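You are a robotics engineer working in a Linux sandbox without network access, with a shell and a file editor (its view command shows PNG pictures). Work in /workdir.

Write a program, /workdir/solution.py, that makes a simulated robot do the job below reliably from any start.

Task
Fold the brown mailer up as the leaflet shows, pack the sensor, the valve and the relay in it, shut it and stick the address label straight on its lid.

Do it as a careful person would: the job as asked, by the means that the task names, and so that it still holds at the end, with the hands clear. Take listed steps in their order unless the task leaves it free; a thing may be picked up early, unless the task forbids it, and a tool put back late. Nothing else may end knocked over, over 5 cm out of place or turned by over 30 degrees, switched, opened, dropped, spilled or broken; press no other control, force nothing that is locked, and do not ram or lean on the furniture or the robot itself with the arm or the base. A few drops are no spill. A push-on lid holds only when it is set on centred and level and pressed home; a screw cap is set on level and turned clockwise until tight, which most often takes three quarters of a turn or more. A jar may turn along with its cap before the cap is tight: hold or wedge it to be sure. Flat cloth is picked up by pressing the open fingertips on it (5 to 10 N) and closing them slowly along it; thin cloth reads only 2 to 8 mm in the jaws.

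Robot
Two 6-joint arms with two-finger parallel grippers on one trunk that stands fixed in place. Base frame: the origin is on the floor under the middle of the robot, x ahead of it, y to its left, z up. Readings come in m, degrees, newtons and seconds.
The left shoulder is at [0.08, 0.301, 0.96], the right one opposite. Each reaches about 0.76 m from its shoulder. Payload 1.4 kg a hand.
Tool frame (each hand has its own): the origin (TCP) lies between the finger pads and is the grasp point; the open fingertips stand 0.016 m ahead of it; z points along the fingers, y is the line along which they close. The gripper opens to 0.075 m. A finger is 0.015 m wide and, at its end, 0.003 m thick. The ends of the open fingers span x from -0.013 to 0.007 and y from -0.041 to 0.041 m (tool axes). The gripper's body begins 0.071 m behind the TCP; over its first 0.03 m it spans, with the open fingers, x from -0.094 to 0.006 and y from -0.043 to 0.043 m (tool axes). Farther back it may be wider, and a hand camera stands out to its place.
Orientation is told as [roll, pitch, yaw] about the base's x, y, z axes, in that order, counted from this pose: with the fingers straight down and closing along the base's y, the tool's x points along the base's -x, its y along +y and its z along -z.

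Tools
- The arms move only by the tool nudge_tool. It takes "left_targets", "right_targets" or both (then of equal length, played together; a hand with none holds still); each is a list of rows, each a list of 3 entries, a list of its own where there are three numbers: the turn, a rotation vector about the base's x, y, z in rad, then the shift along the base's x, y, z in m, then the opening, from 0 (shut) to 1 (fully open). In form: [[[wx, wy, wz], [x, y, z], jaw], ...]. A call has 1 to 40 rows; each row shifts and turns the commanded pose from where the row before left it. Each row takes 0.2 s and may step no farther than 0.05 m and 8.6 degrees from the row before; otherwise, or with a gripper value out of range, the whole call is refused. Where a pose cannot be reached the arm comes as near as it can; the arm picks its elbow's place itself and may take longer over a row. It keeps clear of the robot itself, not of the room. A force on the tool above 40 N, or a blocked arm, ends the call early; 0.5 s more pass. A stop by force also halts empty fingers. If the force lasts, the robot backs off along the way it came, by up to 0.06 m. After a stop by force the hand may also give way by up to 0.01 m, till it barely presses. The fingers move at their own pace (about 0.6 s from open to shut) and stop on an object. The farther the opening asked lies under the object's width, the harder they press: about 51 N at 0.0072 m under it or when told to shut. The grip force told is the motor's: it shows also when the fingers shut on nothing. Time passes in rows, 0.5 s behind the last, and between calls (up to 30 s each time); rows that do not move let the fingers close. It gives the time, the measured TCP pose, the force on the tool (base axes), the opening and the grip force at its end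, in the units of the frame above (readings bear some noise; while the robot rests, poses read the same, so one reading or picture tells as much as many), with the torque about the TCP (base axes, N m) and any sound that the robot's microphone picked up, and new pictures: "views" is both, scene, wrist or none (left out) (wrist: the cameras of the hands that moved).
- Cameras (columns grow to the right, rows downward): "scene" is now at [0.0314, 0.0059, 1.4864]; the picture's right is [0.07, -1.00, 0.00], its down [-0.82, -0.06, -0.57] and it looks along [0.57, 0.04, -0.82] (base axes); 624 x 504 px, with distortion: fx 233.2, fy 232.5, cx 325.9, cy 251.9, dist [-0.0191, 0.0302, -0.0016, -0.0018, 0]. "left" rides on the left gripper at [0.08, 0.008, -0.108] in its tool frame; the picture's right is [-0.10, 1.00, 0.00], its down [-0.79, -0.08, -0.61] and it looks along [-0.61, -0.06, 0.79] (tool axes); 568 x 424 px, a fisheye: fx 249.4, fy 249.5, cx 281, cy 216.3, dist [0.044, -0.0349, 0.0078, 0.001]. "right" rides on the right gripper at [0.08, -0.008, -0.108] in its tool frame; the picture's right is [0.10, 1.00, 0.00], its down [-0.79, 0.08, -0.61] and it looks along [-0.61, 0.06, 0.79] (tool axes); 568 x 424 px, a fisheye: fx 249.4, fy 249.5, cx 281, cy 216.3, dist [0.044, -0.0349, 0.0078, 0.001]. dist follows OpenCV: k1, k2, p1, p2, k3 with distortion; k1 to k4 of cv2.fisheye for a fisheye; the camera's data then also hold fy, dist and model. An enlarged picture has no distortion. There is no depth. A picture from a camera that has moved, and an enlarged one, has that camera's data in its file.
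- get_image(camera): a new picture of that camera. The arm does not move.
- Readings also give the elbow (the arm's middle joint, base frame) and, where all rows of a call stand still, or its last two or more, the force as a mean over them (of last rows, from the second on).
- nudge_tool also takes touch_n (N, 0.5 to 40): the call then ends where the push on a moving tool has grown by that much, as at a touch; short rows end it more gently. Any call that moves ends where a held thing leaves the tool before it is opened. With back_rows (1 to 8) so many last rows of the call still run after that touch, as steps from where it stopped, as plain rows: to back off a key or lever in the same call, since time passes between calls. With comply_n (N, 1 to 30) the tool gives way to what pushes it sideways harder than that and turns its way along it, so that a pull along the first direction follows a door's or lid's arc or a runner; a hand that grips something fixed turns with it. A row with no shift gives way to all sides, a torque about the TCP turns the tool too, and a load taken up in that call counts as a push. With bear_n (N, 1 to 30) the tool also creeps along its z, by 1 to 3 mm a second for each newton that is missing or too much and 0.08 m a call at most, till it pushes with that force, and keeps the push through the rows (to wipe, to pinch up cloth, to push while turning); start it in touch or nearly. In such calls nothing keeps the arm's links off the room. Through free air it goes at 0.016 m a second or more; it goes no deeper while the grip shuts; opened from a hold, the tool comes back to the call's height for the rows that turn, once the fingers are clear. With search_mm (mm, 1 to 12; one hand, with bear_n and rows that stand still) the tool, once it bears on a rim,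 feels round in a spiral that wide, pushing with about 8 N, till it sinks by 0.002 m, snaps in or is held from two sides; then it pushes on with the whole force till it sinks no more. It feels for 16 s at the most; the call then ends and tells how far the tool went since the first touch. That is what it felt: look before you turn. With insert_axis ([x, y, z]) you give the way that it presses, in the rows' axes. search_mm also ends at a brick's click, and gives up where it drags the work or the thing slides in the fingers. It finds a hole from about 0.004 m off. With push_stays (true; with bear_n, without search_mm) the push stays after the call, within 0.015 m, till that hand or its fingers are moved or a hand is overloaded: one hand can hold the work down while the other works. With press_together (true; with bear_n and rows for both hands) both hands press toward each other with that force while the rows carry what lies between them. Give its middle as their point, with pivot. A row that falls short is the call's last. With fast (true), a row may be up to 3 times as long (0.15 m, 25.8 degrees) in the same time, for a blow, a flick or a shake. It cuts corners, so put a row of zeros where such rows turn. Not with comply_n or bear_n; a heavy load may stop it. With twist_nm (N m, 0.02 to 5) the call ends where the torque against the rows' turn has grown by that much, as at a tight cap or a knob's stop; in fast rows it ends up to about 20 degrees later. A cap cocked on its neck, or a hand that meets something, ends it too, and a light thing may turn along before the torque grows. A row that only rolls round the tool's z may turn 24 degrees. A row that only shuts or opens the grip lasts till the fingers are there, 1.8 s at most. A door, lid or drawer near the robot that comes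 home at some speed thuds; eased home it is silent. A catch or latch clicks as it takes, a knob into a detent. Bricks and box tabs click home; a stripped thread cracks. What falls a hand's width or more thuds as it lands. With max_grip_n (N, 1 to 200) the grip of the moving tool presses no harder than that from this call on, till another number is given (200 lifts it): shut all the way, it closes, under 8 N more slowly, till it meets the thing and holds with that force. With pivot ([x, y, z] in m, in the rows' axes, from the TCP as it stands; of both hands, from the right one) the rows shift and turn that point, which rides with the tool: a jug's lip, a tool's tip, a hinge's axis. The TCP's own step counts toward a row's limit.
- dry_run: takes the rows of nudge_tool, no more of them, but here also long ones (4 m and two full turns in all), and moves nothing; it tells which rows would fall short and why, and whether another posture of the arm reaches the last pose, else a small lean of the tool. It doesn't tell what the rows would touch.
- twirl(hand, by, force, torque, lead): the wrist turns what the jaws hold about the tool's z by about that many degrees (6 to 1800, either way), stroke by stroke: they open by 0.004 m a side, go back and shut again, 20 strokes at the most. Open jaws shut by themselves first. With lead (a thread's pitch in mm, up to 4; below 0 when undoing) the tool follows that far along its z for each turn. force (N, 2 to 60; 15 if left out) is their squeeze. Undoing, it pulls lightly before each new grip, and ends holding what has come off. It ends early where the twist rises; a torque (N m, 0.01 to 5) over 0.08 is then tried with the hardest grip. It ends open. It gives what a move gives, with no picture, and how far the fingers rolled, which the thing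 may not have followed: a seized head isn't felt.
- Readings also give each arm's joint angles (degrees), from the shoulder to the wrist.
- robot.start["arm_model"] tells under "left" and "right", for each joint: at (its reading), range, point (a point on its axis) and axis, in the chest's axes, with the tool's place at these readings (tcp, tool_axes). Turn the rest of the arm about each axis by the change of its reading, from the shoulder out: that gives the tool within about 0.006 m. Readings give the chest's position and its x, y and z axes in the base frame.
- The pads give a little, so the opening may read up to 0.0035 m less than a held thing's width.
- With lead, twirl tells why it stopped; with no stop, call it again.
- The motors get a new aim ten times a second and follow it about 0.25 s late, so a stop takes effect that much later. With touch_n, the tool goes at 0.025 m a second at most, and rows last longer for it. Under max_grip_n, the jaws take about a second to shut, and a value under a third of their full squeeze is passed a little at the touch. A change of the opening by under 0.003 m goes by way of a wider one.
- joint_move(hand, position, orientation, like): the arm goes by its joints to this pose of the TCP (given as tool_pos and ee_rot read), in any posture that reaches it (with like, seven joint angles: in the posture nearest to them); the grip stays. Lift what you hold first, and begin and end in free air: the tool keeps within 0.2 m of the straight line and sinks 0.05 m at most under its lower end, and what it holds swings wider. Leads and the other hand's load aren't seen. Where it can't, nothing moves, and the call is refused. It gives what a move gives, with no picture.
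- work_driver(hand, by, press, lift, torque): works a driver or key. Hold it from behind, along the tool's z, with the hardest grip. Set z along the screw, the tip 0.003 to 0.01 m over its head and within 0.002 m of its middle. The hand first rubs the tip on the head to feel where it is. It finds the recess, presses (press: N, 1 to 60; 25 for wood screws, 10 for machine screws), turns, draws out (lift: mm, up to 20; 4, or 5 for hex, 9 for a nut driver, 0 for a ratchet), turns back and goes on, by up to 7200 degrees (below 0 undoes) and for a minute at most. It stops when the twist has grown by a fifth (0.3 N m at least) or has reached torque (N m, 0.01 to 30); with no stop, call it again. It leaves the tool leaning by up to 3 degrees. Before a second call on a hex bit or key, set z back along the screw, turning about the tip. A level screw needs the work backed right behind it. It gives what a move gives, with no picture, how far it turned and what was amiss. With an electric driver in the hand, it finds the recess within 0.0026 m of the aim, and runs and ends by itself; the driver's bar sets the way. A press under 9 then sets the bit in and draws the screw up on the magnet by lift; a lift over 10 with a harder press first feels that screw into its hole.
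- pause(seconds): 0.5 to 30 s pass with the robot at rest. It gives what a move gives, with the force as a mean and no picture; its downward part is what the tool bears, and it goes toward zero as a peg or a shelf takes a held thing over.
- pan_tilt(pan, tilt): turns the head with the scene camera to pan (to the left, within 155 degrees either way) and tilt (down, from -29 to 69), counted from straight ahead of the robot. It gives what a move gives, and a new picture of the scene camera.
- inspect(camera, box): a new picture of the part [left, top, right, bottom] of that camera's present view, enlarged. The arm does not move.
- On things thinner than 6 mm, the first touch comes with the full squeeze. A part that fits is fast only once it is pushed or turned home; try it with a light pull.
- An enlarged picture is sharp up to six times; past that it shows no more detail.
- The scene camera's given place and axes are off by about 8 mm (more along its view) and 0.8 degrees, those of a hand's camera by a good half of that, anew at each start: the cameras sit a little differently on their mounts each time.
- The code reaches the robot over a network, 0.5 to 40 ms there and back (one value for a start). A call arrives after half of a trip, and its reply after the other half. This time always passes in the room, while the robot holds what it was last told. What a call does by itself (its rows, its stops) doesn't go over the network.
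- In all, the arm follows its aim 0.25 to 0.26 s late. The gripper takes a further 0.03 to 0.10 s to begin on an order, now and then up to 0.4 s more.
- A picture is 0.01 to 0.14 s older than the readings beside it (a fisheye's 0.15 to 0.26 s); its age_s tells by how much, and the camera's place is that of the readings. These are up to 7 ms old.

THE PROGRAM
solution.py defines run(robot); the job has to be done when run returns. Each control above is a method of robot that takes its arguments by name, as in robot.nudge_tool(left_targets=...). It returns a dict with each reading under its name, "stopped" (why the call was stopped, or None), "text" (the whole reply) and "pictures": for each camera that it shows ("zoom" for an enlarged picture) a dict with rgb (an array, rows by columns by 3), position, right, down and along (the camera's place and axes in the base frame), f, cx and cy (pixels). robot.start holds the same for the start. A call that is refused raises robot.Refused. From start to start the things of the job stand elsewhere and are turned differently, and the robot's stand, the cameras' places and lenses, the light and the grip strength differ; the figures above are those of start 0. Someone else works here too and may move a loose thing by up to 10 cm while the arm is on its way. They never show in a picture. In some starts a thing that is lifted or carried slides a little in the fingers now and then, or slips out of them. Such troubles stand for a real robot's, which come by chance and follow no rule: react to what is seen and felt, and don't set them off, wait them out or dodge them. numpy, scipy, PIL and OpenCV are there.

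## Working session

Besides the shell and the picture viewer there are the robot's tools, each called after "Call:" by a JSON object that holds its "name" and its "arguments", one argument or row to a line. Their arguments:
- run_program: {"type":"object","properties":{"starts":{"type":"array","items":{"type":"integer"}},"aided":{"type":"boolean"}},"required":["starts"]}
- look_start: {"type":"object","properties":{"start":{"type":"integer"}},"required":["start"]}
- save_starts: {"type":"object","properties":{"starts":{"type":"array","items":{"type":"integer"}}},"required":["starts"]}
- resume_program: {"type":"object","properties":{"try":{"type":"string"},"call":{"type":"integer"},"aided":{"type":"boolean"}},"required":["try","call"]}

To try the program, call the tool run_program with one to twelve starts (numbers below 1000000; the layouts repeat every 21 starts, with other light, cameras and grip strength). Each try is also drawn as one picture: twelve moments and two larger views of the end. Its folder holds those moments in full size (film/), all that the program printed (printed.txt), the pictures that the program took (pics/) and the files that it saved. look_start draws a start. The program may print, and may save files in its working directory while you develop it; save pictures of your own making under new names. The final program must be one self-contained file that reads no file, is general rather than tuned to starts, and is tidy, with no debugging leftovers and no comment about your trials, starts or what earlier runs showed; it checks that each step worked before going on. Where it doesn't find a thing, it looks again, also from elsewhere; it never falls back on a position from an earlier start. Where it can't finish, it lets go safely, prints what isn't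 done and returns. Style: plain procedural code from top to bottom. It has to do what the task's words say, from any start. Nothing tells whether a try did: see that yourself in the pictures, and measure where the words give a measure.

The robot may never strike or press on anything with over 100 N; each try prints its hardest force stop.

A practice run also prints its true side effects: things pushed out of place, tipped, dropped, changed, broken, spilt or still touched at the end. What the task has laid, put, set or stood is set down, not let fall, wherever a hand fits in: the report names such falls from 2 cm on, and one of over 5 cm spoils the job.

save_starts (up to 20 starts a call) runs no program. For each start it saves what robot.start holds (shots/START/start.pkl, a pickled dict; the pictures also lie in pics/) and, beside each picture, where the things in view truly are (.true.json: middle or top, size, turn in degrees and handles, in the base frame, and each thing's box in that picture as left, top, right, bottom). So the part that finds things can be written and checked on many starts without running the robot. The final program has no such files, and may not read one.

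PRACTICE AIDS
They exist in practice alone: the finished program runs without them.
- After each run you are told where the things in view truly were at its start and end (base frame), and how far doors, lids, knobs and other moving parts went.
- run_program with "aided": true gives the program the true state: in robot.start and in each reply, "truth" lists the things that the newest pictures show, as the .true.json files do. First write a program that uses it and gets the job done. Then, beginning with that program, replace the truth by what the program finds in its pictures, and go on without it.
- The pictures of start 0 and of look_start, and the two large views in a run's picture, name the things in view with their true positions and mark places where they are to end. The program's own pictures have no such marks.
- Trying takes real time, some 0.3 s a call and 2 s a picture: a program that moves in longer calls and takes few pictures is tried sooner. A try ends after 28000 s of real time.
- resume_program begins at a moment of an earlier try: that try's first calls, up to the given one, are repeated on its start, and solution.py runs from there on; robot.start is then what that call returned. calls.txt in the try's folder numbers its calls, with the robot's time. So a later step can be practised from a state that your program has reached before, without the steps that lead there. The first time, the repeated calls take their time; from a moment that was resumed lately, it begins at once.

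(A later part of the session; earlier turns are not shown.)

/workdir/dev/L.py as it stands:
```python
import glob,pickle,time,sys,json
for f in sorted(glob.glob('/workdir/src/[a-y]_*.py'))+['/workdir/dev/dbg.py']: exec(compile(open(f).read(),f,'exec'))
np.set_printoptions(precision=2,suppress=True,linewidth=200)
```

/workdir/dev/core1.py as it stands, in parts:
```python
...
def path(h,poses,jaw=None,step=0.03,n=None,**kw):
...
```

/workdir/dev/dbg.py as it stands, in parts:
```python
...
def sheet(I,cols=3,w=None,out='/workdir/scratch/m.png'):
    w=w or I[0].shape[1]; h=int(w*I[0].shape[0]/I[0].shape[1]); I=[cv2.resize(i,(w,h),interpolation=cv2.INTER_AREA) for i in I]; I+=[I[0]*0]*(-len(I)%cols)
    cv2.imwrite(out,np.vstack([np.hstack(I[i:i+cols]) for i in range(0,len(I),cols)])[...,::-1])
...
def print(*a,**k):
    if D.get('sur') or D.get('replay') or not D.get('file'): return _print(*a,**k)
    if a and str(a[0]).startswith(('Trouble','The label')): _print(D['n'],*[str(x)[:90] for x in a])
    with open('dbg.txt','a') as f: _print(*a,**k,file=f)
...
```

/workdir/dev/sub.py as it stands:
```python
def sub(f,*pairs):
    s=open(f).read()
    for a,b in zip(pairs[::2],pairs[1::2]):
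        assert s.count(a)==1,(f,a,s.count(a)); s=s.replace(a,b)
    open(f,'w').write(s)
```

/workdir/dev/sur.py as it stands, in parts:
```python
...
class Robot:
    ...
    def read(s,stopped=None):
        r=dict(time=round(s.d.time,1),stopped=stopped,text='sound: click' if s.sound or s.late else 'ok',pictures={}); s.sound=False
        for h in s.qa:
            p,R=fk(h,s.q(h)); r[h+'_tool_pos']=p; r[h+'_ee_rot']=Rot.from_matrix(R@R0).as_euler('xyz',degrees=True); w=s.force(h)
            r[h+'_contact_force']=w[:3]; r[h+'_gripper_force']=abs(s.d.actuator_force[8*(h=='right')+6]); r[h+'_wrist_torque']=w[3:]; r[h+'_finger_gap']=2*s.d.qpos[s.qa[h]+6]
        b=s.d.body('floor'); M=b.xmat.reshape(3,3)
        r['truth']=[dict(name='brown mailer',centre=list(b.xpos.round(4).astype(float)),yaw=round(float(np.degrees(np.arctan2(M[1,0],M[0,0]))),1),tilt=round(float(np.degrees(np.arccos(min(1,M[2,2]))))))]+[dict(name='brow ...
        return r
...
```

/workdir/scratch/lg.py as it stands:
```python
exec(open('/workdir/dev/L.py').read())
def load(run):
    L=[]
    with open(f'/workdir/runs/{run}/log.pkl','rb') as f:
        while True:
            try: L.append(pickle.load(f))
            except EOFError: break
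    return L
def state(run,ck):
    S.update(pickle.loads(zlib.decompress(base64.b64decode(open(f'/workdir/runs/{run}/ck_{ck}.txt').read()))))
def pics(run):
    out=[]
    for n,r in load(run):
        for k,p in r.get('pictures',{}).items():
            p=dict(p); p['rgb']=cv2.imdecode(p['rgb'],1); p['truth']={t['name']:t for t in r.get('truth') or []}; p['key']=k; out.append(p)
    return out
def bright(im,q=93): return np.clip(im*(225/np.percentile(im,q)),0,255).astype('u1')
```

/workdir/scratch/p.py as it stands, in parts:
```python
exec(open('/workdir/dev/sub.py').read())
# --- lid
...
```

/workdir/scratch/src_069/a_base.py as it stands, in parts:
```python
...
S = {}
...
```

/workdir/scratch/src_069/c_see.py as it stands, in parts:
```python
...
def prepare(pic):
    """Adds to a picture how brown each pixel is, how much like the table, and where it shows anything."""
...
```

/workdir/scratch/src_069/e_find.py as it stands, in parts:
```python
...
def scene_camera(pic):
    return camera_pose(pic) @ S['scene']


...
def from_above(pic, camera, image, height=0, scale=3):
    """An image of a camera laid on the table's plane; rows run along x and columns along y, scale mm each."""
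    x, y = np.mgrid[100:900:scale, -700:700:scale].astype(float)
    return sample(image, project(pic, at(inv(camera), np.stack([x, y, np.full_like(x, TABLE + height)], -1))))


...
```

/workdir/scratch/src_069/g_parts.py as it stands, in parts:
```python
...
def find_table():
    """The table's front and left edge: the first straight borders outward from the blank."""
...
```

```bash
cd /workdir; cat src/i_label.py; awk '/CHECKPOINT 19/{p=1} p' runs/069_start5/dbg.txt | cut -c1-200 | grep -v "^  File\|^    " | head -40
```

```text
# ---------------------------------------------------------------- the label
# Its own axes: the origin is its middle, x runs from its free end toward the feeder, z up.

FEEDER = 75.0  # its height
PINCH = 15  # how much of the label goes between the fingers
DROOP = 11  # how far its other end then hangs down


def best_places(score, count):
    """The highest peaks of a stack of score maps, as (score, map, row, column)."""
    top, peaks = score.max(0), []
    for _ in range(count):
        i, j = np.unravel_index(top.argmax(), top.shape)
        peaks.append((top[i, j], score[:, i, j].argmax(), i, j))
        cv2.circle(top, (int(j), int(i)), 15, -9, -1)
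    return peaks


def label_guesses(pic):
    """Places where a pale oblong lies on a dark block."""
    grey = from_above(pic, scene_camera(pic), pic['rgb'].astype(np.float32).mean(2), FEEDER)
    grey = np.clip(grey / np.median(grey[60:160, 130:330]), 0.5, 0.9)
    x, y = np.mgrid[-105:106:3, -105:106:3]
    yaws, score = range(-60, 61, 6), []
    for yaw in yaws:
        u, v = x * cos(yaw) + y * sin(yaw), abs(y * cos(yaw) - x * sin(yaw))
        pale, dark = (abs(u) < 43) & (v < 28), (u > -10) & (u < 75) & (v < 54) & ((u > 49) | (v > 34))
        score.append(cv2.filter2D(grey, -1, pale / pale.sum() - dark / dark.sum()))
    guesses = [flat_pose(100 + 3 * i, -700 + 3 * j, yaws[k], TABLE + FEEDER) for s, k, i, j in best_places(np.array(score), 12) if s > 0.2]
    return [guess for guess in guesses if on_table(guess[:3, 3], 0)][:2]


def fit_label(pic, camera, guess, least, loose=0.1):
    """The pose of a label, where at least that share of its pale rim shows, or None; it lies loose mm off its plane."""
    t = np.linspace(-0.9, 0.9, 20)[:, None]
    sides = ((45 * X, 30 * Y), (-45 * X, 30 * Y), (30 * Y, 45 * X), (-30 * Y, 45 * X))
    rim, out = np.vstack([a + t * b for a, b in sides]), np.vstack([unit(a) + 0 * t for a, _ in sides])
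    eye = (inv(guess) @ camera)[:3, 3]
    normal = out + Z * np.sum(out * (rim - eye), 1, keepdims=True) / eye[2]
    J = np.c_[normal, np.radians(np.cross(rim, normal))]
    grey = np.log(pic['rgb'].astype(np.float32).mean(2) + 10)
    v, spread = np.zeros(6), np.array([20, 20, loose, loose / 4, loose / 4, 20])
    for reach in (14, 9, 5, 3, 2, 2):
        steps = np.arange(-reach - 1, reach + 1.1, 0.25)
        line = sample(grey, project(pic, at(inv(camera) @ guess @ twist(v), rim[:, None] + steps[:, None] * out[:, None])))
        fall = (line[:, :-8] - line[:, 8:]).clip(0) * (line[:, :-8] > np.percentile(line, 75) - 0.3)
        fall *= np.minimum.accumulate(line[:, ::-1] < line.max(1, keepdims=True) - 0.1, 1)[:, ::-1][:, 8:] + 0.5
        steps = steps[4:-4]
        weight = (fall - 0.6 * fall.max(1, keepdims=True)).clip(0) * (abs(steps - steps[fall.argmax(1), None]) < 2)
        offset, good = weight @ steps / (weight.sum(1) + 1e-9), fall.max(1) > 0.18
        step = np.zeros(6)
        for width in reach * np.array([1, 0.5, 0.33, 0.33]):
            trust = good / (1 + ((offset - J @ step) / width) ** 2) / (4 * width) ** 2
            step = np.linalg.solve(J.T @ (J * trust[:, None]) + np.diag(spread ** -2), J.T @ (trust * offset) - v / spread ** 2)
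        v = v + step
    fitting = good & (abs(offset - J @ step) < 1.2)
    debug('label', (guess @ twist(v))[:3, 3], round(heading(guess @ twist(v)), 1), v, fitting.sum())
    return guess @ twist(v) if fitting.mean() > least else None


def find_label():
    travel(right=[aside('right')])
    for pan, tilt in ((0, 58), (-25, 55), (-40, 48)):
        S['view'] = prepare(dict(call('pan_tilt', pan=pan, tilt=tilt)['pictures']['scene']))
        for guess in label_guesses(S['view']):
            pic = enlarged(guess[:3, 3], 130)
            label = fit_label(pic, scene_camera(pic), guess, 0.55)
            if label is not None:
                return label
    raise Failed('the label is not to be seen')


def by_label(label, grasp, pitch, **more):
    """The way of the right hand that pinches the label's free end, which is bent up by the pitch."""
    slant, sign = grasp
    return aim([0, 0, 0], [cos(slant), sin(slant), 0], sign * Z, frame=label @ shift(PINCH - 45, 0, 0) @ turn(Y, pitch), **more)


def on_the_lid():
    """The pose that the label is to have, as the leaflet shows it."""
    return S['box'] @ flat_pose(18, 65 * cos(fold('back')) - 1, 90, 68)


def best_pitch(label, grasp, liked, shifts):
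    """How good a pinch is for the right arm, also when it is shifted, and its best pitch."""
    def merit(pitch):
        poses = [by_label(label @ shift(p), grasp, pitch)['pose'] for p in shifts]
        x, y, z = at(inv(S['box']) @ poses[0], HAND).T
        blocked = np.any((abs(x) < 110) & (abs(y) < 85) & (z < 85) & (np.linalg.norm(HAND, axis=1) > 50))
        return 5 * min(8, *[leeway('right', pose, 165) for pose in poses]) - 100 * blocked - abs(pitch - liked) / 2

    return max((merit(pitch), pitch) for pitch in range(24, 55, 3))


def plan_pinch(label):
    """The grasp with which the label can be both taken and laid, and the pitch at either end."""
    plans = []
    for grasp in ((slant, sign) for sign in (1, -1) for slant in range(-25, 26, 5)):
        first = best_pitch(label, grasp, 24, ((0, 0, 0), (-40, 0, 75), (14, 0, 90)))
        last = best_pitch(on_the_lid(), grasp, 39, ((0, 0, 12), (-30, 0, 14), (20, 0, 70)))
        plans.append((first[0] + last[0] - abs(grasp[0]) / 2, grasp, first[1], last[1]))
    debug('pinch', max(plans))
    return max(plans)[1:]


def take_label():
    """Pinches the label's free end and peels it off the feeder."""
    label = find_label()
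    grasp, pitch, later = plan_pinch(label)
    over = by_label(label @ shift(-40, 0, 75), grasp, pitch, jaw=48)
    travel(right=[parked('right'), over])
    seen = fit_label(picture('right'), hand_camera('right'), label, 0.45, 5)
    if seen is None:
        require(np.linalg.norm((find_label() - label)[:2, 3]) < 6, 'the label has moved')
        travel(right=[parked('right'), over])
    else:
        label = flat_pose(*seen[:2, 3], heading(seen), seen[2, 3])
    w = by_label(label, grasp, pitch)
    approach('right', [backed(w, 45), backed(w, 25)])
    for short in (0, 6, 12):
        w = by_label(label @ shift(-short, 0, 0), grasp, pitch, jaw=48)
        move(step=8, right=[w])
        settle('right', close=2, tries=2)
        move(rest=2, right=[{**w, 'jaw': 0}])
        rep('right')
        if gap('right') < 1.3:
            break
        move(rest=2, right=[w])
    else:
        raise Failed('the fingers shut on the feeder')
    x, y, _ = at(inv(label) @ tool_pose('right'), TIP)
    move(step=6, right=[by_label(label @ shift(x, 0, z), grasp, pitch) for x, z in ((2, 15), (7, 32), (14, 50), (14, 90))])
    travel(right=[{**over, 'jaw': 0}])
    require(fit_label(picture('right'), hand_camera('right'), label, 0.45, 5) is None, 'the label has stayed on the feeder')
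    S['pinch'] = grasp, later, x + 45, y


def lay_label():
    """Sets the label's far edge on the lid, and lays the label down from there."""
    grasp, pitch, depth, across = S['pinch']
    free = 90 - depth
    look(moved=8, needed=False)
    lid = on_the_lid()

    def held(height, above=0):
        along = depth - PINCH + free - np.sqrt(free ** 2 - height ** 2)
        return by_label(lid @ shift(along, across, height + above), grasp, pitch)

    hanging = pitch + np.degrees(DROOP / free)
    touch = free * sin(hanging)
    travel(right=[held(touch, 45)])
    travel(left=[aim([-150, 60, 190], 0.8 * X - 0.1 * Y - Z, Y, jaw=OPEN)])
    approach('right', [shifted(held(touch, 34), [10, -8, 0]), held(touch, 14)])
    rep('right')
    if look('left', 3, needed=False) > 0.4:
        label = on_the_lid() @ shift(0, 0, 14) @ turn(Y, hanging, 45 * X)
        seen = fit_label(S['picture'], hand_camera('left'), label, 0.3, 4)
        debug('in hand', None if seen is None else S['box'][:3, :3].T @ (at(seen, 45 * X) - at(label, 45 * X)), (on_the_lid() - lid)[:3, 3], label_truth())
        if seen is not None:
            lid = shift((at(label, 45 * X) - at(seen, 45 * X)).clip(-12, 12) * [1, 1, 0]) @ lid
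            move(step=4, right=[held(touch, 14)])
    S['left']['local'] = np.zeros(6)
    last = held(12)
    move(step=4, right=[held(touch, 4)] + [held(height) for height in np.linspace(touch, 12, 5)])
    S['pinch'] = None
    rep('right'); peek('laid', c=(0, 0, 68), half=130)
    hold = aim([24, 2, 0], [0, -sin(40), -cos(40)], X, [6, 0, 16], -8 * Z, on_the_lid(), jaw=0)
    travel(left=[shifted(idle(hold, 70), -40 * X, jaw=0), idle(hold, 15)])
    move(step=6, left=[idle(hold), hold])
    move(step=4, right=[{**last, 'jaw': 10}] * 2 + [shifted(last, -12 * Y)])
    move(step=5, right=[shifted(last, [0, -30, 2]), shifted(last, [10, -35, 50])])
    lift(30, left=0)


def press_label():
    """Presses the label on with both fingertips, from its middle outward, and measures how it lies."""
    def tips(x, jaw, up=0, force=0):
        return aim([x, 0, 1 + up], 0.35 * X - Z, Y, force=-force * Z, frame=on_the_lid(), jaw=jaw)

    hold = on_rim('left')
    travel(left=[idle(hold, 30), idle(hold, 10)])
    move(step=8, left=[idle(hold), hold])
    travel(right=[tips(0, 20, 60), tips(0, 20, 10)])
    settle('right', close=1.5)
    spots = [(x, jaw) for jaw in (20, 50) for x in (0, 13, 26, 38, -13, -26, -38)]
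    move(step=15, right=[tips(*spot, *dab) for spot in spots for dab in ((8, 0), (0, 0), (0, 7), (0, 0), (8, 0))])
    lift(left=0, right=50)
    see_lid()
    pic = enlarged(on_the_lid()[:3, 3], 130)
    label = fit_label(pic, scene_camera(pic), on_the_lid(), 0.5)
    peek('end', c=(0, 0, 68), half=130); debug(label_truth())
    require(label is not None, 'the label is not to be seen on the lid')
    off = inv(on_the_lid()) @ label
    print('The label lies %.0f mm and %.1f degrees off its place.' % (np.linalg.norm(off[:2, 3]), abs(heading(off))))
    require(lid_angle() > SHUT, 'the lid has opened')


CHECKPOINT 19 call 416 t 772.6
   done: shutting the lid
[419] label [ 543.  -409.2  815. ] 35.1 [-0.9  0.5  0.  -0.  -0.  -0.9] 80 | Lwalltop=87 Louter=90 Linner=92 Llidwing=91 Lbackear=90 box[0. 0. 1.] y-0 t0
[419] pinch (np.float64(40.297750297266305), (20, 1), 30, 39) | Lwalltop=87 Louter=90 Linner=92 Llidwing=91 Lbackear=90 box[0. 0. 1.] y-0 t0
[422] label [ 533.9 -415.7  818.5] 35.1 [-11.1  -0.1   3.5  -0.2  -1.1  -0.1] 74 | Rwalltop=88 Rbackear=90 Router=90 Rinner=92 Lwalltop=87 Louter=90 Linner=92 Llidwing=91 Lbackear=90 box[0. 0. 1.] y-0
[427]  r at [413.3 115.5  87.5] miss [1. 2. 9.] rot [ 1.2  1.2 -0.6] F [-2.2 -1.8  0.2] gap 0.5 grip 57
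[431] label [ 551.9 -398.5  814.2] 34.5 [24.6  3.7 -4.3  0.1  1.2 -0.6] 45 | Rwalltop=88 Rbackear=90 Router=90 Rinner=92 Lwalltop=87 Louter=90 Linner=92 Llidwing=91 Lbackear=90 box[0. 0. 1.] y-0 t0
[431] Traceback (most recent call last):
<run_path>.Failed: the label has stayed on the feeder
 | Rwalltop=88 Rbackear=90 Router=90 Rinner=92 Lwalltop=87 Louter=90 Linner=92 Llidwing=91 Lbackear=90 box[0. 0. 1.] y-0 t0
Trouble: the label has stayed on the feeder
  margin 432 right -27 4 [-44.  73.  14. 116.  31. -14.]
[434] look  [ 0.  -0.1  0. ] {'lid': 35, 'tuck': 52} 0.82 | Rwalltop=88 Router=90 Rinner=92 Rlidwing=91 Rbackear=90 Lwalltop=87 Louter=90 Linner=92 Llidwing=91 Lbackear=90 front=88 tuckflap=81 box[0. 
[435] look  [0.1 0.1 0. ] {'lid': 51, 'tuck': 55} 0.56 | Rwalltop=88 Router=90 Rinner=92 Rlidwing=91 Rbackear=90 Lwalltop=87 Louter=90 Linner=92 Llidwing=91 Lbackear=90 front=88 tuckflap=81 box[0. 0. 
[436] look  [ 0.1  0.  -0. ] {'lid': 92, 'tuck': 85} 0.55 | Rwalltop=88 Router=90 Rinner=92 Rlidwing=91 Rbackear=90 Lwalltop=87 Louter=90 Linner=92 Llidwing=91 Lbackear=90 front=88 tuckflap=81 box[0. 
[440] lid 88.0 | Lwalltop=87 Llidwing=91 Louter=90 Linner=92 Lbackear=90 lid=98 tuckflap=81 back=85 front=88 Rwalltop=88 Rlidwing=91 Rinner=92 Rbackear=90 box[0. 0. 1.] y-0 t0
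[442] look left [ 0.5 -1.9  0.5] [ 0.1  0.   0.8 -0.3 -0.   0. ] 0.93 | Lwalltop=87 Llidwing=91 Louter=90 Linner=92 Lbackear=90 lid=98 tuckflap=81 back=85 front=88 Rwalltop=88 Rlidwing=91 Rinner=92 Rb
[442] lid 88.01784819740115 87.32399351293034 84.99770371621443 | Lwalltop=87 Llidwing=91 Louter=90 Linner=92 Lbackear=90 lid=98 tuckflap=81 back=85 front=88 Rwalltop=88 Rlidwing=91 Rinner=92 Rbackear
[444] look  [-0.4  2.1 -0.5] {} 0.55 | Rwalltop=88 Router=90 Rinner=92 Rlidwing=91 Rbackear=90 Lwalltop=87 Louter=90 Linner=92 Llidwing=91 Lbackear=90 front=88 tuckflap=81 box[-0.  2.  1.] y-1 t0
[447] label [ 506.9 -459.3  815. ] 36.0 [  8.3   0.   -0.   -0.    0.  -18. ] 20 | Lwalltop=87 Louter=90 Linner=92 Llidwing=91 Lbackear=90 box[0. 0. 1.] y0 t0
[448] label [597.7 309.6 815. ] 62.3 [-2.9  2.2 -0.  -0.   0.   2.3] 3 | Lwalltop=87 Louter=90 Linner=92 Llidwing=91 Lbackear=90 box[0. 0. 1.] y0 t0
[450] label [ 508.6 -460.3  815. ] 36.1 [ 10.9  -0.2  -0.   -0.    0.  -17.9] 21 | Lwalltop=87 Louter=90 Linner=92 Llidwing=91 Lbackear=90 box[0. 0. 1.] y0 t0
[451] label [598.9 306.6 815. ] 62.2 [-2.2  1.1 -0.  -0.   0.   2.2] 3 | Lwalltop=87 Louter=90 Linner=92 Llidwing=91 Lbackear=90 box[0. 0. 1.] y0 t0
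[453] label [319.4 300.8 815. ] 62.1 [-0.8 -1.  -0.  -0.   0.   2.1] 3 | Lwalltop=87 Louter=90 Linner=92 Llidwing=91 Lbackear=90 box[0. 0. 1.] y0 t0
[454] label [ 512.6 -467.   815. ] 44.8 [  7.7   2.6  -0.   -0.    0.  -15.2] 9 | Lwalltop=87 Louter=90 Linner=92 Llidwing=91 Lbackear=90 box[0. 0. 1.] y0 t0
[454] Traceback (most recent call last):
<run_path>.Failed: the label is not to be seen
 | Lwalltop=87 Louter=90 Linner=92 Llidwing=91 Lbackear=90 box[0. 0. 1.] y0 t0
Trouble: the label is not to be seen
[457] look  [ 1.   0.6 -0. ] {'lid': 35, 'tuck': 53} 0.8 | Rwalltop=88 Router=90 Rinner=92 Rlidwing=91 Rbackear=90 Lwalltop=87 Lfrontear=90 Louter=90 Linner=92 Llidwing=91 Lbackear=90 front=88 box[0. 
[458] look  [0.8 0.8 0. ] {'lid': 55, 'tuck': 55} 0.55 | Rwalltop=88 Router=90 Rinner=92 Rlidwing=91 Rbackear=90 Lwalltop=87 Lfrontear=90 Louter=90 Linner=92 Llidwing=91 Lbackear=90 front=88 box[0. 0.
[459] look  [0.6 0.7 0.1] {'lid': 92, 'tuck': 82} 0.59 | Rwalltop=88 Router=90 Rinner=92 Rlidwing=91 Rbackear=90 Lwalltop=87 Lfrontear=90 Louter=90 Linner=92 Llidwing=91 Lbackear=90 front=88 box[0. 0.
[463] lid 88.0 | Lwalltop=87 Llidwing=91 Louter=90 Linner=92 Lbackear=90 Lfrontear=90 lid=98 tuckflap=81 back=85 front=88 Rwalltop=88 Rlidwing=91 Rinner=92 box[-1. -1.  1.] y0 t0
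[465] look left [-0.3 -3.   0.5] [ 0.2 -0.   0.8 -0.4 -0.1  0.1] 0.93 | Lwalltop=87 Llidwing=91 Louter=90 Linner=92 Lbackear=90 Lfrontear=90 lid=98 tuckflap=81 back=85 front=88 Rwalltop=88 Rlidwing=91
[465] lid 87.90208557810496 87.27832052620614 84.99773454816342 | Lwalltop=87 Llidwing=91 Louter=90 Linner=92 Lbackear=90 Lfrontear=90 lid=98 tuckflap=81 back=85 front=88 Rwalltop=88 Rlidwing=91 Rinne
[467] look  [ 0.1  2.9 -0.4] {} 0.55 | Rwalltop=88 Router=90 Rinner=92 Rlidwing=91 Rbackear=90 Lwalltop=87 Lfrontear=90 Louter=90 Linner=92 Llidwing=91 Lbackear=90 front=88 box[-0.  3.  1.] y-0 t0
[470] label [ 508.  -460.8  815. ] 36.1 [  6.1   0.   -0.   -0.    0.  -23.9] 20 | Lwalltop=87 Louter=90 Linner=92 Llidwing=91 Lbackear=90 box[-0. -0.  1.] y-0 t0
[471] label [457.9 309.  815. ] 61.9 [-2.8  0.8 -0.  -0.   0.   1.9] 3 | Lwalltop=87 Louter=90 Linner=92 Llidwing=91 Lbackear=90 box[-0. -0.  1.] y-0 t0
[473] label [ 512.1 -465.   815. ] 36.1 [  8.1   0.   -0.   -0.    0.  -23.9] 20 | Lwalltop=87 Louter=90 Linner=92 Llidwing=91 Lbackear=90 box[-0. -0.  1.] y-0 t0
[474] label [409.9 306.8 815. ] 62.3 [-2.1  1.2 -0.  -0.   0.   2.3] 3 | Lwalltop=87 Louter=90 Linner=92 Llidwing=91 Lbackear=90 box[-0. -0.  1.] y-0 t0
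```

```bash
cd /workdir; awk '/CHECKPOINT 01/{p=1} p' runs/069_start31/dbg.txt | cut -c1-200 | grep -v "^  File\|^    " | head -50; sed -n '/^def find_table/,/^def map_room/p;/^def area/,/^def station/p' src/g_parts.py;  python3 dev/o.py 069_start31 4 400 60-140
```

```text
CHECKPOINT 01 call 33 t 53.2
   done: finding the things
[33] route [[470.4  24.4 144.8]
 [441.    0.  270. ]] |  box[-5. -0.  1.] y-1 t0
[39] look  [-17.2  -3.3 -12.7] {} 0.98 |  box[-21.   1.   2.] y-14 t0
[45] look  [-25.6   5.  -19.3] {} 0.97 |  box[-27.  11.   2.] y-20 t0
[51] look  [-21.   10.1 -15.6] {} 0.98 |  box[-21.  16.   2.] y-16 t0
[57] look  [-17.7   8.3 -16.8] {} 0.97 |  box[-15.  12.   2.] y-17 t0
[63] look  [-3.4  2.5 -0.1] {} 0.97 |  box[-1.  6.  2.] y-1 t0
CHECKPOINT 02 call 63 t 124.6
   done: placing the blank
[66] look left [ 1.7 -0.3 -0.3] [ 0.1  0.4  0.  -0.1 -0.2 -0. ] 0.94 |  box[2. 4. 2.] y-1 t0
[70] in [ 3.6 -0.4  0.6] |  box[1. 4. 1.] y-1 t0
[75] catch True [-4.1 -0.  -9. ] | Lbackear=30 box[1. 4. 2.] y-1 t0
[81] look  [-1.4  0.3  0.3] {'back_earL': 96} 0.94 |  box[1. 4. 1.] y-1 t0
CHECKPOINT 03 call 81 t 159.4
   done: the left back ear
[84] pinch 2.0 [ 1.3 -3.4 -2.2] | Lbackear=90 front=-3 Rfrontear=1 box[2. 3. 5.] y-1 t3
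[85] tilted [  5.8 -16.4 -13.3] | Lbackear=83 front=-7 Rfrontear=1 back=4 Router=5 box[  8. -29.  32.] y3 t33
[89] look  [-2.5  0.2  0.1] {'front': 1} 0.9 | Rfrontear=1 box[0. 4. 2.] y-1 t0
[89] Traceback (most recent call last):
<run_path>.Failed: the front wall does not stay off the table
 | Rfrontear=1 box[3. 4. 2.] y-1 t0
Trouble: the front wall does not stay off the table
[93] look  [-0.   0.1 -0. ] {'front': -2, 'front_earL': 3, 'front_earR': 1} 0.9 | Rfrontear=1 box[3. 4. 2.] y-1 t0
[96] pinch 2.0 [ 2.1 -3.9  0.2] | Lbackear=90 front=-3 Rfrontear=1 box[3. 4. 2.] y-1 t0
[97] tilted [  5.4 -15.9 -13.2] | Lbackear=86 front=-6 Rfrontear=1 back=1 Router=2 box[  8. -26.  28.] y1 t33
[101] look  [-0.8  2.5  0. ] {'front': 4} 0.83 | Rfrontear=1 box[2. 6. 2.] y-1 t0
[101] Traceback (most recent call last):
<run_path>.Failed: the front wall does not stay off the table
 | Rfrontear=1 box[2. 4. 2.] y-1 t0
Trouble: the front wall does not stay off the table
[105] look  [-0.  0. -0.] {'front': -1, 'front_earL': 4, 'front_earR': 1} 0.91 | Rfrontear=1 box[2. 4. 2.] y-1 t0
[108] pinch 1.9 [ 2.3 -4.1 -1.2] | Lbackear=90 front=-1 Rfrontear=1 box[2. 4. 2.] y-1 t0
[109] tilted [  3.7 -13.6 -12.3] | Lbackear=87 front=-6 Rfrontear=1 back=1 Router=2 box[  5. -23.  31.] y1 t33
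[113] look  [0.2 3.1 0.3] {'front': 11} 0.79 | Rfrontear=1 box[2. 7. 2.] y0 t0
[116] look left [ 0.9 -0.6  0. ] [ 0.1  0.2  0.4  0.5 -0.2  0.2] 0.71 | front=-1 Rfrontear=1 Lbackear=90 box[2. 4. 2.] y-0 t0
[121] 178 [-14.4 -12.3  -8.6] | Lbackear=90 box[1. 4. 1.] y-0 t0
[122] 178b [-16.  -11.7  -9. ] | Lbackear=90 box[1. 5. 1.] y-0 t0
[126] look  [-1.   0.6 -0.1] {'front': 86, 'front_earL': -39, 'front_earR': -39} 0.7 | Rfrontear=1 box[1. 5. 2.] y-0 t0
[126] edge front 0.01 86.0 | Rfrontear=1 box[2. 5. 2.] y-0 t0
[127] look  [-0.  0.  0.] {'front': 86, 'front_earL': -39, 'front_earR': -39} 0.7 | Rfrontear=1 box[2. 5. 2.] y-0 t0
[128] look  [0.1 0.1 0. ] {'front': 0, 'front_earL': 2, 'front_earR': 1} 0.91 | Rfrontear=1 box[2. 5. 2.] y-0 t0
[128] Traceback (most recent call last):
<run_path>.Failed: the finger has missed the front wall
 | Rfrontear=1 box[2. 4. 2.] y-0 t0
Trouble: the finger has missed the front wall
def find_table():
    """The table's front and left edge: the first straight borders outward from the blank."""
    log = np.log(from_above(S['view'], scene_camera(S['view']), S['view']['rgb'][..., 0].astype(np.float32)) + 6)
    log[spots(blank_outline(S['box']), 45)] = np.nan
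    row, column = cell(at(S['box'], [0, 50, 0]))

    def border(strip):
        step = strip[2:] - strip[:-2]
        alike = np.maximum((step > 0.055).sum(1), (step < -0.055).sum(1))
        return 3 * np.argmax(np.r_[alike > np.maximum(0.6 * np.isfinite(step).sum(1), 45), True])

    strip = log[:row + 31, max(column - 130, 0):column + 150]
    first = max(row + 15 - border(strip[::-1]) // 3, 0)
    S['front'] = 115 + 3 * (first + np.median(np.nan_to_num(strip[2:] - strip[:-2])[first:first + 25], 1).argmax())
    first = cell([S['front'] + 30, 0])[0]
    S['edge'] = -700 + 3 * column + border(log[first:first + 150, column:].T)


def on_table(place, inside):
    return S['front'] + inside < place[0] < S['front'] + 680 and S['edge'] - 1000 + inside < place[1] < S['edge'] - inside


def map_room(parts):
def area(pose, half, near, far):
    """Points all over an oblong before the mailer's pose."""
    return at(pose, [(x, y, 0) for x in np.linspace(-half, half, half // 6) for y in np.linspace(near, far, (far - near) // 12)])


def crowding(points, wanted):
    return np.sum((wanted - S['room'][cell(points)]).clip(0) ** 2, -1) / wanted ** 2


def work_pose():
    """Where the blank can be folded with room for the hands, and with the fewest parts in the way."""
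    def cost(pose):
        x, y = pose[:2, 3]
        hands = np.vstack([area(pose, 320, -55, 85), area(pose, 190, -85, 200)])
        return 30 * crowding(hands, 10) + 10 * crowding(blank_outline(pose), 10) + abs(y) + 3 * max(y + 400 - S['edge'], 0) - x

    return min((flat_pose(max(x, S['front'] + 90), y, -90) for x in (383, 389, 395) for y in range(-100, 141, 10)), key=cost)


def swept_by(route):
    """The blank's outline at the stations of a route of (x, y, yaw) of its middle."""
    stations = np.vstack([np.linspace(a, b, 10) for a, b in zip(route, route[1:])])
    outline = blank_outline(inv(MIDDLE))[::2, :2] @ [1, 1j]
    points = outline * np.exp(1j * np.radians(stations[:, 2:])) + (stations[:, :2] @ [1, 1j])[:, None]
    return np.stack([points.real, points.imag], -1)


def station(pose):
```

View /workdir/scratch/m.png

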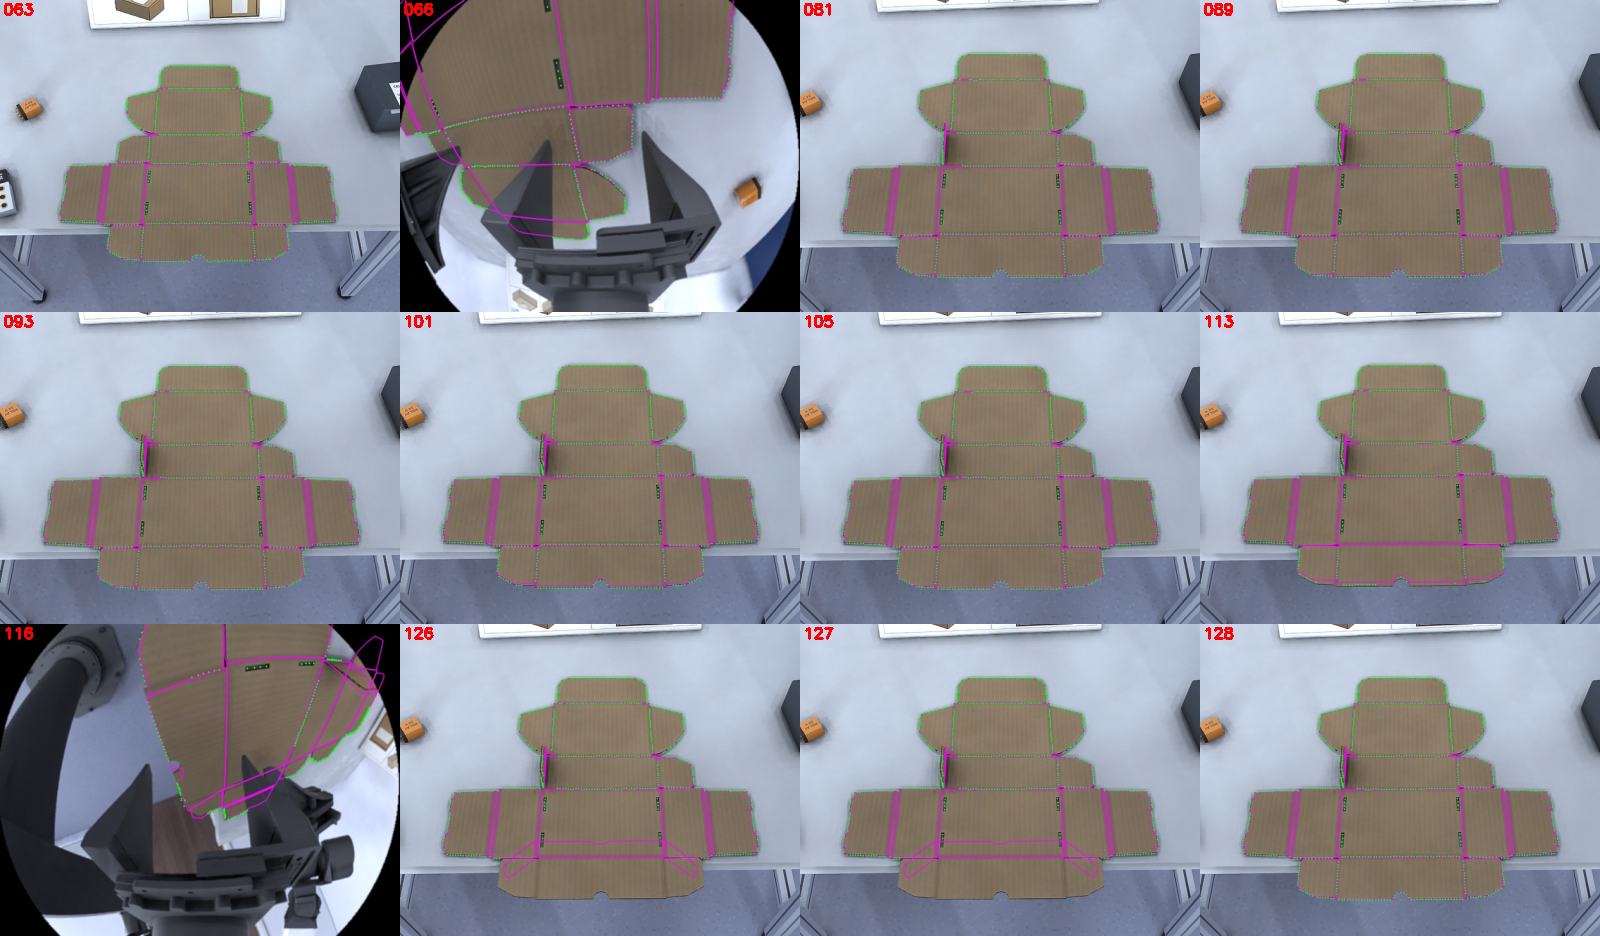

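```bash
cd /workdir; python3 - <<'E'
exec(open('/workdir/scratch/lg.py').read())
import glob,os,re
for d in sorted(glob.glob('/workdir/runs/069_start*')):
    run=os.path.basename(d); state(run,'02'); t=open(d+'/dbg.txt').read()
    f=re.findall(r"look .*\{'front': (-?\d+)\}.*",t)
    print(run,int(run.split('start')[1])%21,S['front'],S['edge'],S['place'][:2,3],S['box'][:2,3].round(),S['later'][:2,3],f,re.findall(r'tilted .*? front=(-?\d+)',t))
E
grep -n "MIDDLE =" src/*.py; cat > dev/lab.py <<'E'
import sys,glob,re
for d in sorted(sum([glob.glob('/workdir/runs/%s_start*'%p) for p in sys.argv[1:]],[])):
    t=open(d+'/dbg.txt').read()
    m=re.findall(r'\] \(array\(\[(.*?)\]\), (.*?), (\d+)\)',t); h=re.findall(r'in hand (None|\[.*?\])',t); l=re.findall(r'The label lies.*',t)
    if m: print(d.split('/')[-1],m[-1],h,l)
E
python3 dev/lab.py 066 068 069
```

```text
069_start23 2 229 569 [395. 130.] [398. 132.] [418.  10.] ['10', '85', '85'] ['38']
069_start27 6 208 419 [395.   0.] [397.  -6.] [418. -30.] ['12', '86', '87'] ['38']
069_start29 8 304 419 [395.   0.] [400.  -8.] [418. -30.] ['11', '86', '86'] ['37']
069_start31 10 316 530 [406.   0.] [408.   3.] [418. -30.] ['1', '4', '11'] ['-7', '-6', '-6']
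069_start32 11 250 425 [395.   0.] [403.  -1.] [418. -30.] ['11', '85', '85'] ['38']
069_start33 12 250 425 [395.   0.] [397.   1.] [418. -30.] ['10', '90', '90'] ['36']
069_start35 14 202 419 [383. -10.] [387. -10.] [418. -30.] ['10', '90', '90'] ['37']
069_start39 18 166 482 [383.  30.] [385.  31.] [418. -20.] ['10', '86', '87'] ['37']
069_start42 0 253 587 [383.  80.] [390.  79.] [418.  10.] ['11', '87', '87'] ['37']
069_start46 4 259 428 [395.   0.] [400. -10.] [418. -30.] ['9', '88', '88'] ['35']
069_start5 5 202 374 [383. -30.] [385. -31.] [418. -30.] ['9', '87', '87'] ['37']
069_start55 13 307 422 [397.   0.] [402. -10.] [418. -30.] ['11', '86', '86'] ['38']
src/g_parts.py:363:MIDDLE = shift(0, 35, 0)  # the point round which it is turned
066_start1 ('20.8,  5.1, 66. ', '1.0', '2') ['[-7.   5.4 -7.1]'] ['The label lies 3 mm and 0.5 degrees off its place.']
066_start11 ('30.1,  5.5, 66. ', '3.0', '2') ['[-14.2   6.2  -6.8]'] ['The label lies 12 mm and 2.8 degrees off its place.']
066_start13 ('21.9,  3.4, 65. ', '1.0', '2') ['[-5.9  6.5 -6.4]'] ['The label lies 5 mm and 0.4 degrees off its place.']
066_start15 ('28.1,  5.5, 67. ', '0.0', '1') ['[-9.7  5.4 -7.4]'] ['The label lies 10 mm and 0.3 degrees off its place.']
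066_start17 ('11.2,  3.4, 65. ', '0.0', '2') ['[ 10.4  10.4 -10.8]'] ['The label lies 8 mm and 0.2 degrees off its place.']
066_start19 ('18.9,  4.3, 68. ', '2.0', '0') ['[-3.   6.3 -7.1]'] ['The label lies 2 mm and 1.4 degrees off its place.']
066_start2 ('21. ,  2.4, 65. ', '0.0', '2') ['[-7.1  4.3 -4.4]'] ['The label lies 4 mm and 0.8 degrees off its place.', 'The label lies 5 mm and 0.7 degrees off its place.']
066_start4 ('14.5,  8.3, 66. ', '0.0', '2') ['[  1.9  11.  -11.6]'] ['The label lies 6 mm and 0.2 degrees off its place.']
066_start7 ('19.,  4., 66.', '0.0', '2') ['None'] ['The label lies 2 mm and 0.3 degrees off its place.']
066_start9 ('25.9,  4.5, 66. ', '2.0', '2') ['[-9.8  4.1 -5.9]'] ['The label lies 7 mm and 1.4 degrees off its place.']
068_start0 (' 9.7,  9.3, 66. ', '0.0', '2') ['[ -0.1  11.7 -13.3]'] ['The label lies 10 mm and 0.1 degrees off its place.']
068_start24 ('19. , -0.7, 65. ', '2.0', '2') ['[ 1.5  7.2 -4. ]'] ['The label lies 5 mm and 0.9 degrees off its place.']
068_start32 ('24.7,  5.7, 66. ', '2.0', '2') ['[-11.4   2.4  -7.1]'] ['The label lies 7 mm and 1.6 degrees off its place.']
068_start37 ('23.5, 10.2, 66. ', '2.0', '2') ['[-12.3  11.4 -10.9]'] ['The label lies 6 mm and 1.3 degrees off its place.']
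069_start23 ('17., -0., 65.', '0.0', '2') ['[-2.3  6.3 -4.3]'] ['The label lies 6 mm and 0.7 degrees off its place.']
069_start27 ('21.1, -0.5, 66. ', '-2.0', '2') ['[ 8.3  4.2 -2.3]'] ['The label lies 5 mm and 1.7 degrees off its place.']
069_start29 ('23.9,  1.7, 65. ', '1.0', '2') ['[-3.7  5.6 -5.7]'] ['The label lies 6 mm and 1.7 degrees off its place.']
069_start32 ('28.9,  3.5, 66. ', '2.0', '2') ['[-13.4   4.8  -6.2]'] ['The label lies 12 mm and 2.1 degrees off its place.']
069_start33 ('17.9, 12.8, 66. ', '0.0', '2') ['None'] ['The label lies 6 mm and 0.3 degrees off its place.']
069_start39 (' 7. , -0.5, 66. ', '1.0', '2') ['[ 11.7  10.7 -10.1]'] ['The label lies 12 mm and 0.9 degrees off its place.']
069_start42 ('19.2,  5.3, 66. ', '0.0', '2') ['[-7.9  9.9 -7.5]'] ['The label lies 3 mm and 0.5 degrees off its place.']
069_start55 ('20., -1., 66.', '1.0', '2') ['[-4.   5.4 -5.2]'] ['The label lies 3 mm and 0.8 degrees off its place.']
```

```bash
cd /workdir; cat scratch/lg.py; cat > scratch/edge.py <<'E'
exec(open('/workdir/scratch/lg.py').read())
import glob,os,re,pickle
out=[]
for d in sorted(glob.glob('/workdir/runs/06[689]_start*'),key=lambda d:int(d.split('start')[1])%21):
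    run=os.path.basename(d)
    try: state(run,'01')
    except Exception: continue
    L=load(run)
    p=[r for n,r in L[:40] if n=='get_image' and 'scene' in r['pictures']][0]['pictures']['scene']
    p=dict(p)
    if p['rgb'].ndim<3: p['rgb']=cv2.imdecode(p['rgb'],1)
    out.append((run,p,S['scene'].copy(),S['box'].copy(),S['front'],S['edge']))
pickle.dump(out,open('/workdir/scratch/views.pkl','wb'))
print(len(out))
E
python3 scratch/edge.py; cat > scratch/edge2.py <<'E'
exec(open('/workdir/scratch/lg.py').read())
import pickle
V=pickle.load(open('/workdir/scratch/views.pkl','rb')); I=[]
for run,p,sc,box,f,e in V:
    S['scene']=sc; S['box']=box; pic=prepare(p); S['view']=pic
    im=np.stack([from_above(pic,scene_camera(pic),pic['rgb'][...,c].astype(np.float32),scale=1.5) for c in range(3)],-1)[:200,250:650]
    im=np.nan_to_num(im); im=np.clip(im*225/np.percentile(im,95),0,255).astype('u1').copy()
    find_table(); f=S['front']
    cv2.line(im,(0,int((f-100)/1.5)),(30,int((f-100)/1.5)),(255,0,0),1)
    for t in (205,250,300,346): cv2.line(im,(385,int((t-100)/1.5)),(399,int((t-100)/1.5)),(0,255,0),1)
    im=im[::-1].copy(); cv2.putText(im,'%s L%d %d'%(run[:3],int(run.split('start')[1])%21,f),(3,14),0,0.5,(255,0,0),1); I.append(im)
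sheet(I,5,w=320)
E
python3 scratch/edge2.py
```

```text
exec(open('/workdir/dev/L.py').read())
def load(run):
    L=[]
    with open(f'/workdir/runs/{run}/log.pkl','rb') as f:
        while True:
            try: L.append(pickle.load(f))
            except EOFError: break
    return L
def state(run,ck):
    S.update(pickle.loads(zlib.decompress(base64.b64decode(open(f'/workdir/runs/{run}/ck_{ck}.txt').read()))))
def pics(run):
    out=[]
    for n,r in load(run):
        for k,p in r.get('pictures',{}).items():
            p=dict(p); p['rgb']=cv2.imdecode(p['rgb'],1); p['truth']={t['name']:t for t in r.get('truth') or []}; p['key']=k; out.append(p)
    return out
def bright(im,q=93): return np.clip(im*(225/np.percentile(im,q)),0,255).astype('u1')
36
```

View /workdir/scratch/m.png

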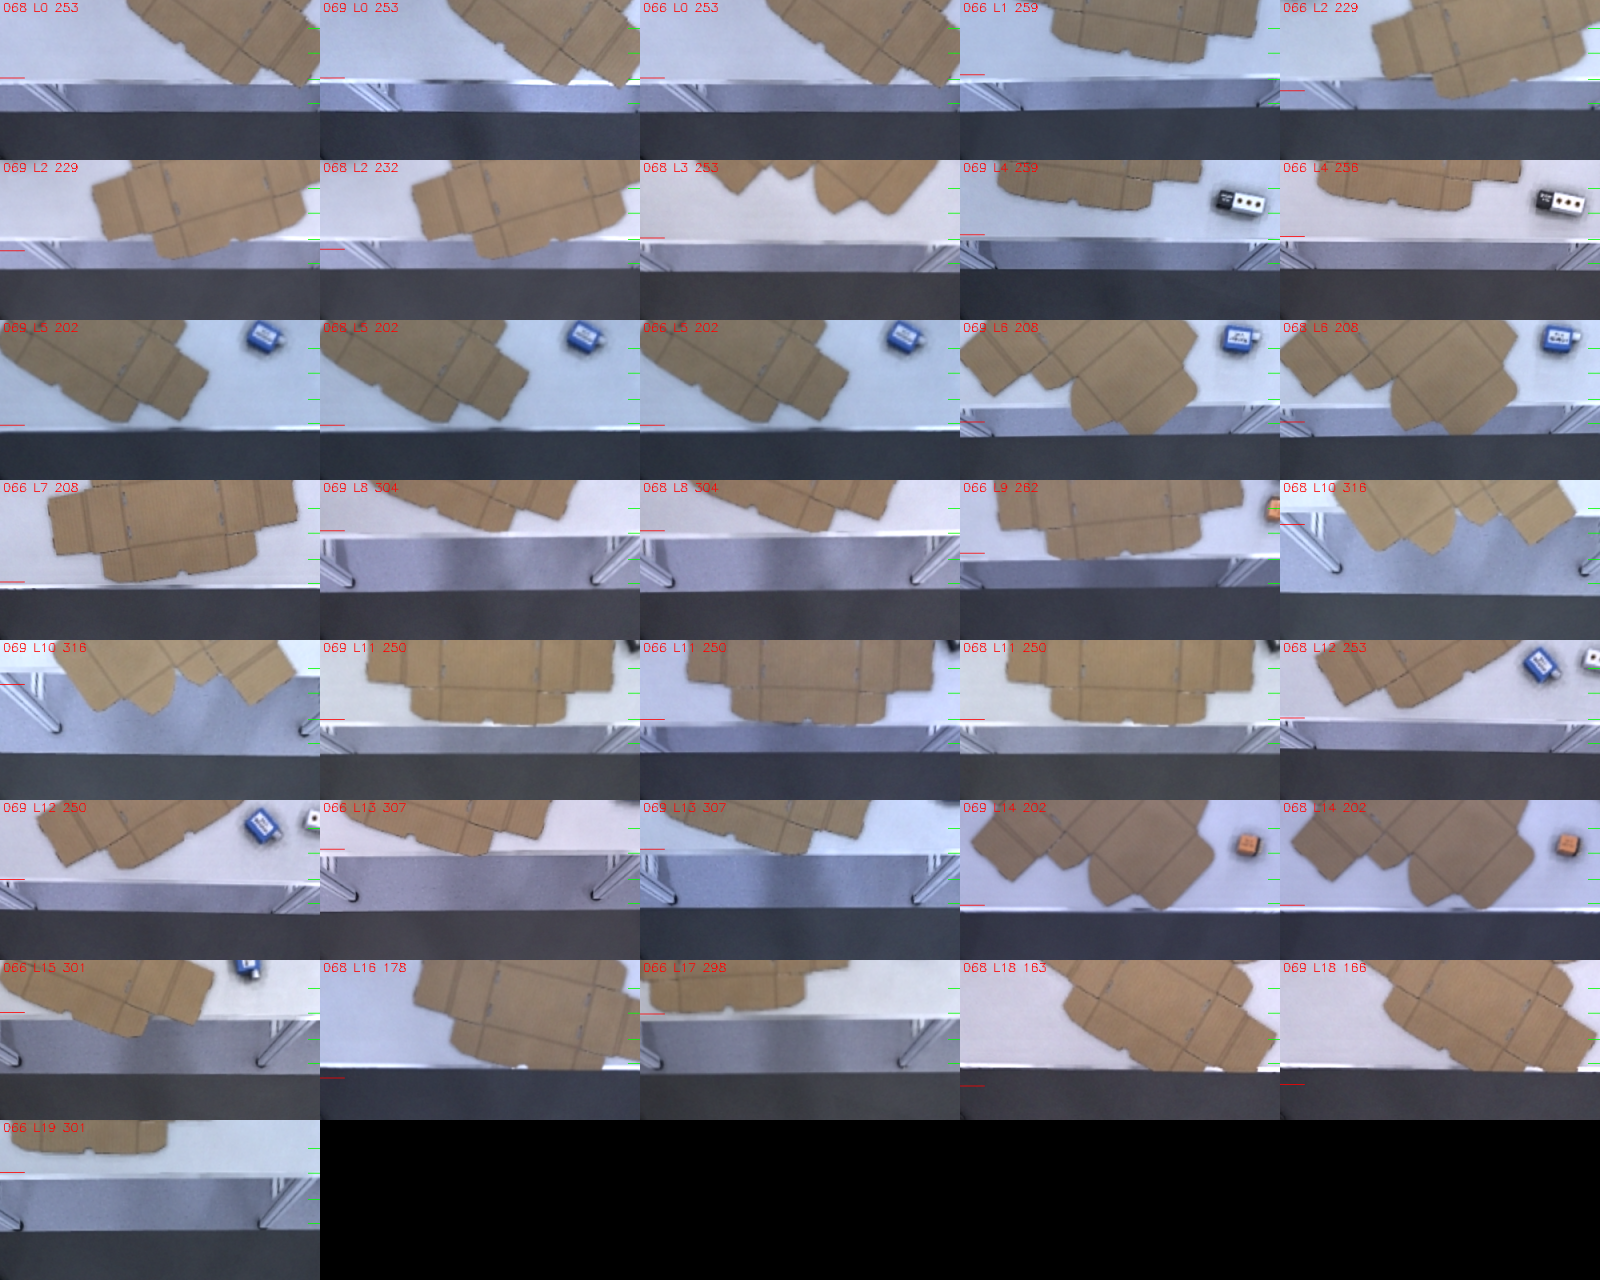

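```bash
cd /workdir; python3 - <<'E'
exec(open('/workdir/dev/sub.py').read())
sub('src/g_parts.py',
"""    S['front'] = 115 + 3 * (first + np.median(np.nan_to_num(strip[2:] - strip[:-2])[first:first + 25], 1).argmax())
""","""    darkening = np.ma.median(np.ma.masked_invalid(strip[2:] - strip[:-2])[first:first + 25], 1)
    S['front'] = 115 + 3 * (first + darkening.argmax())
""")
E
cat dev/L.py; cat > scratch/edge3.py <<'E'
exec(open('/workdir/scratch/lg.py').read())
import pickle
V=pickle.load(open('/workdir/scratch/views.pkl','rb')); I=[]
for run,p,sc,box,f,e in V:
    S['scene']=sc; S['box']=box; pic=prepare(p); S['view']=pic
    find_table(); I.append('L%d %d/%d'%(int(run.split('start')[1])%21,S['front'],S['edge']))
print(I)
E
python3 scratch/edge3.py
```

```text
import glob,pickle,time,sys,json
for f in sorted(glob.glob('/workdir/src/[a-y]_*.py'))+['/workdir/dev/dbg.py']: exec(compile(open(f).read(),f,'exec'))
np.set_printoptions(precision=2,suppress=True,linewidth=200)
['L0 253/584', 'L0 253/587', 'L0 253/584', 'L1 265/518', 'L2 259/569', 'L2 259/569', 'L2 259/569', 'L3 253/422', 'L4 259/428', 'L4 256/425', 'L5 202/374', 'L5 202/374', 'L5 202/374', 'L6 250/419', 'L6 250/419', 'L7 208/518', 'L8 301/419', 'L8 301/419', 'L9 262/368', 'L10 343/530', 'L10 343/530', 'L11 250/425', 'L11 250/422', 'L11 250/425', 'L12 253/422', 'L12 250/425', 'L13 307/422', 'L13 307/422', 'L14 202/419', 'L14 202/419', 'L15 298/374', 'L16 208/527', 'L17 298/371', 'L18 208/485', 'L18 208/485', 'L19 301/371']
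```

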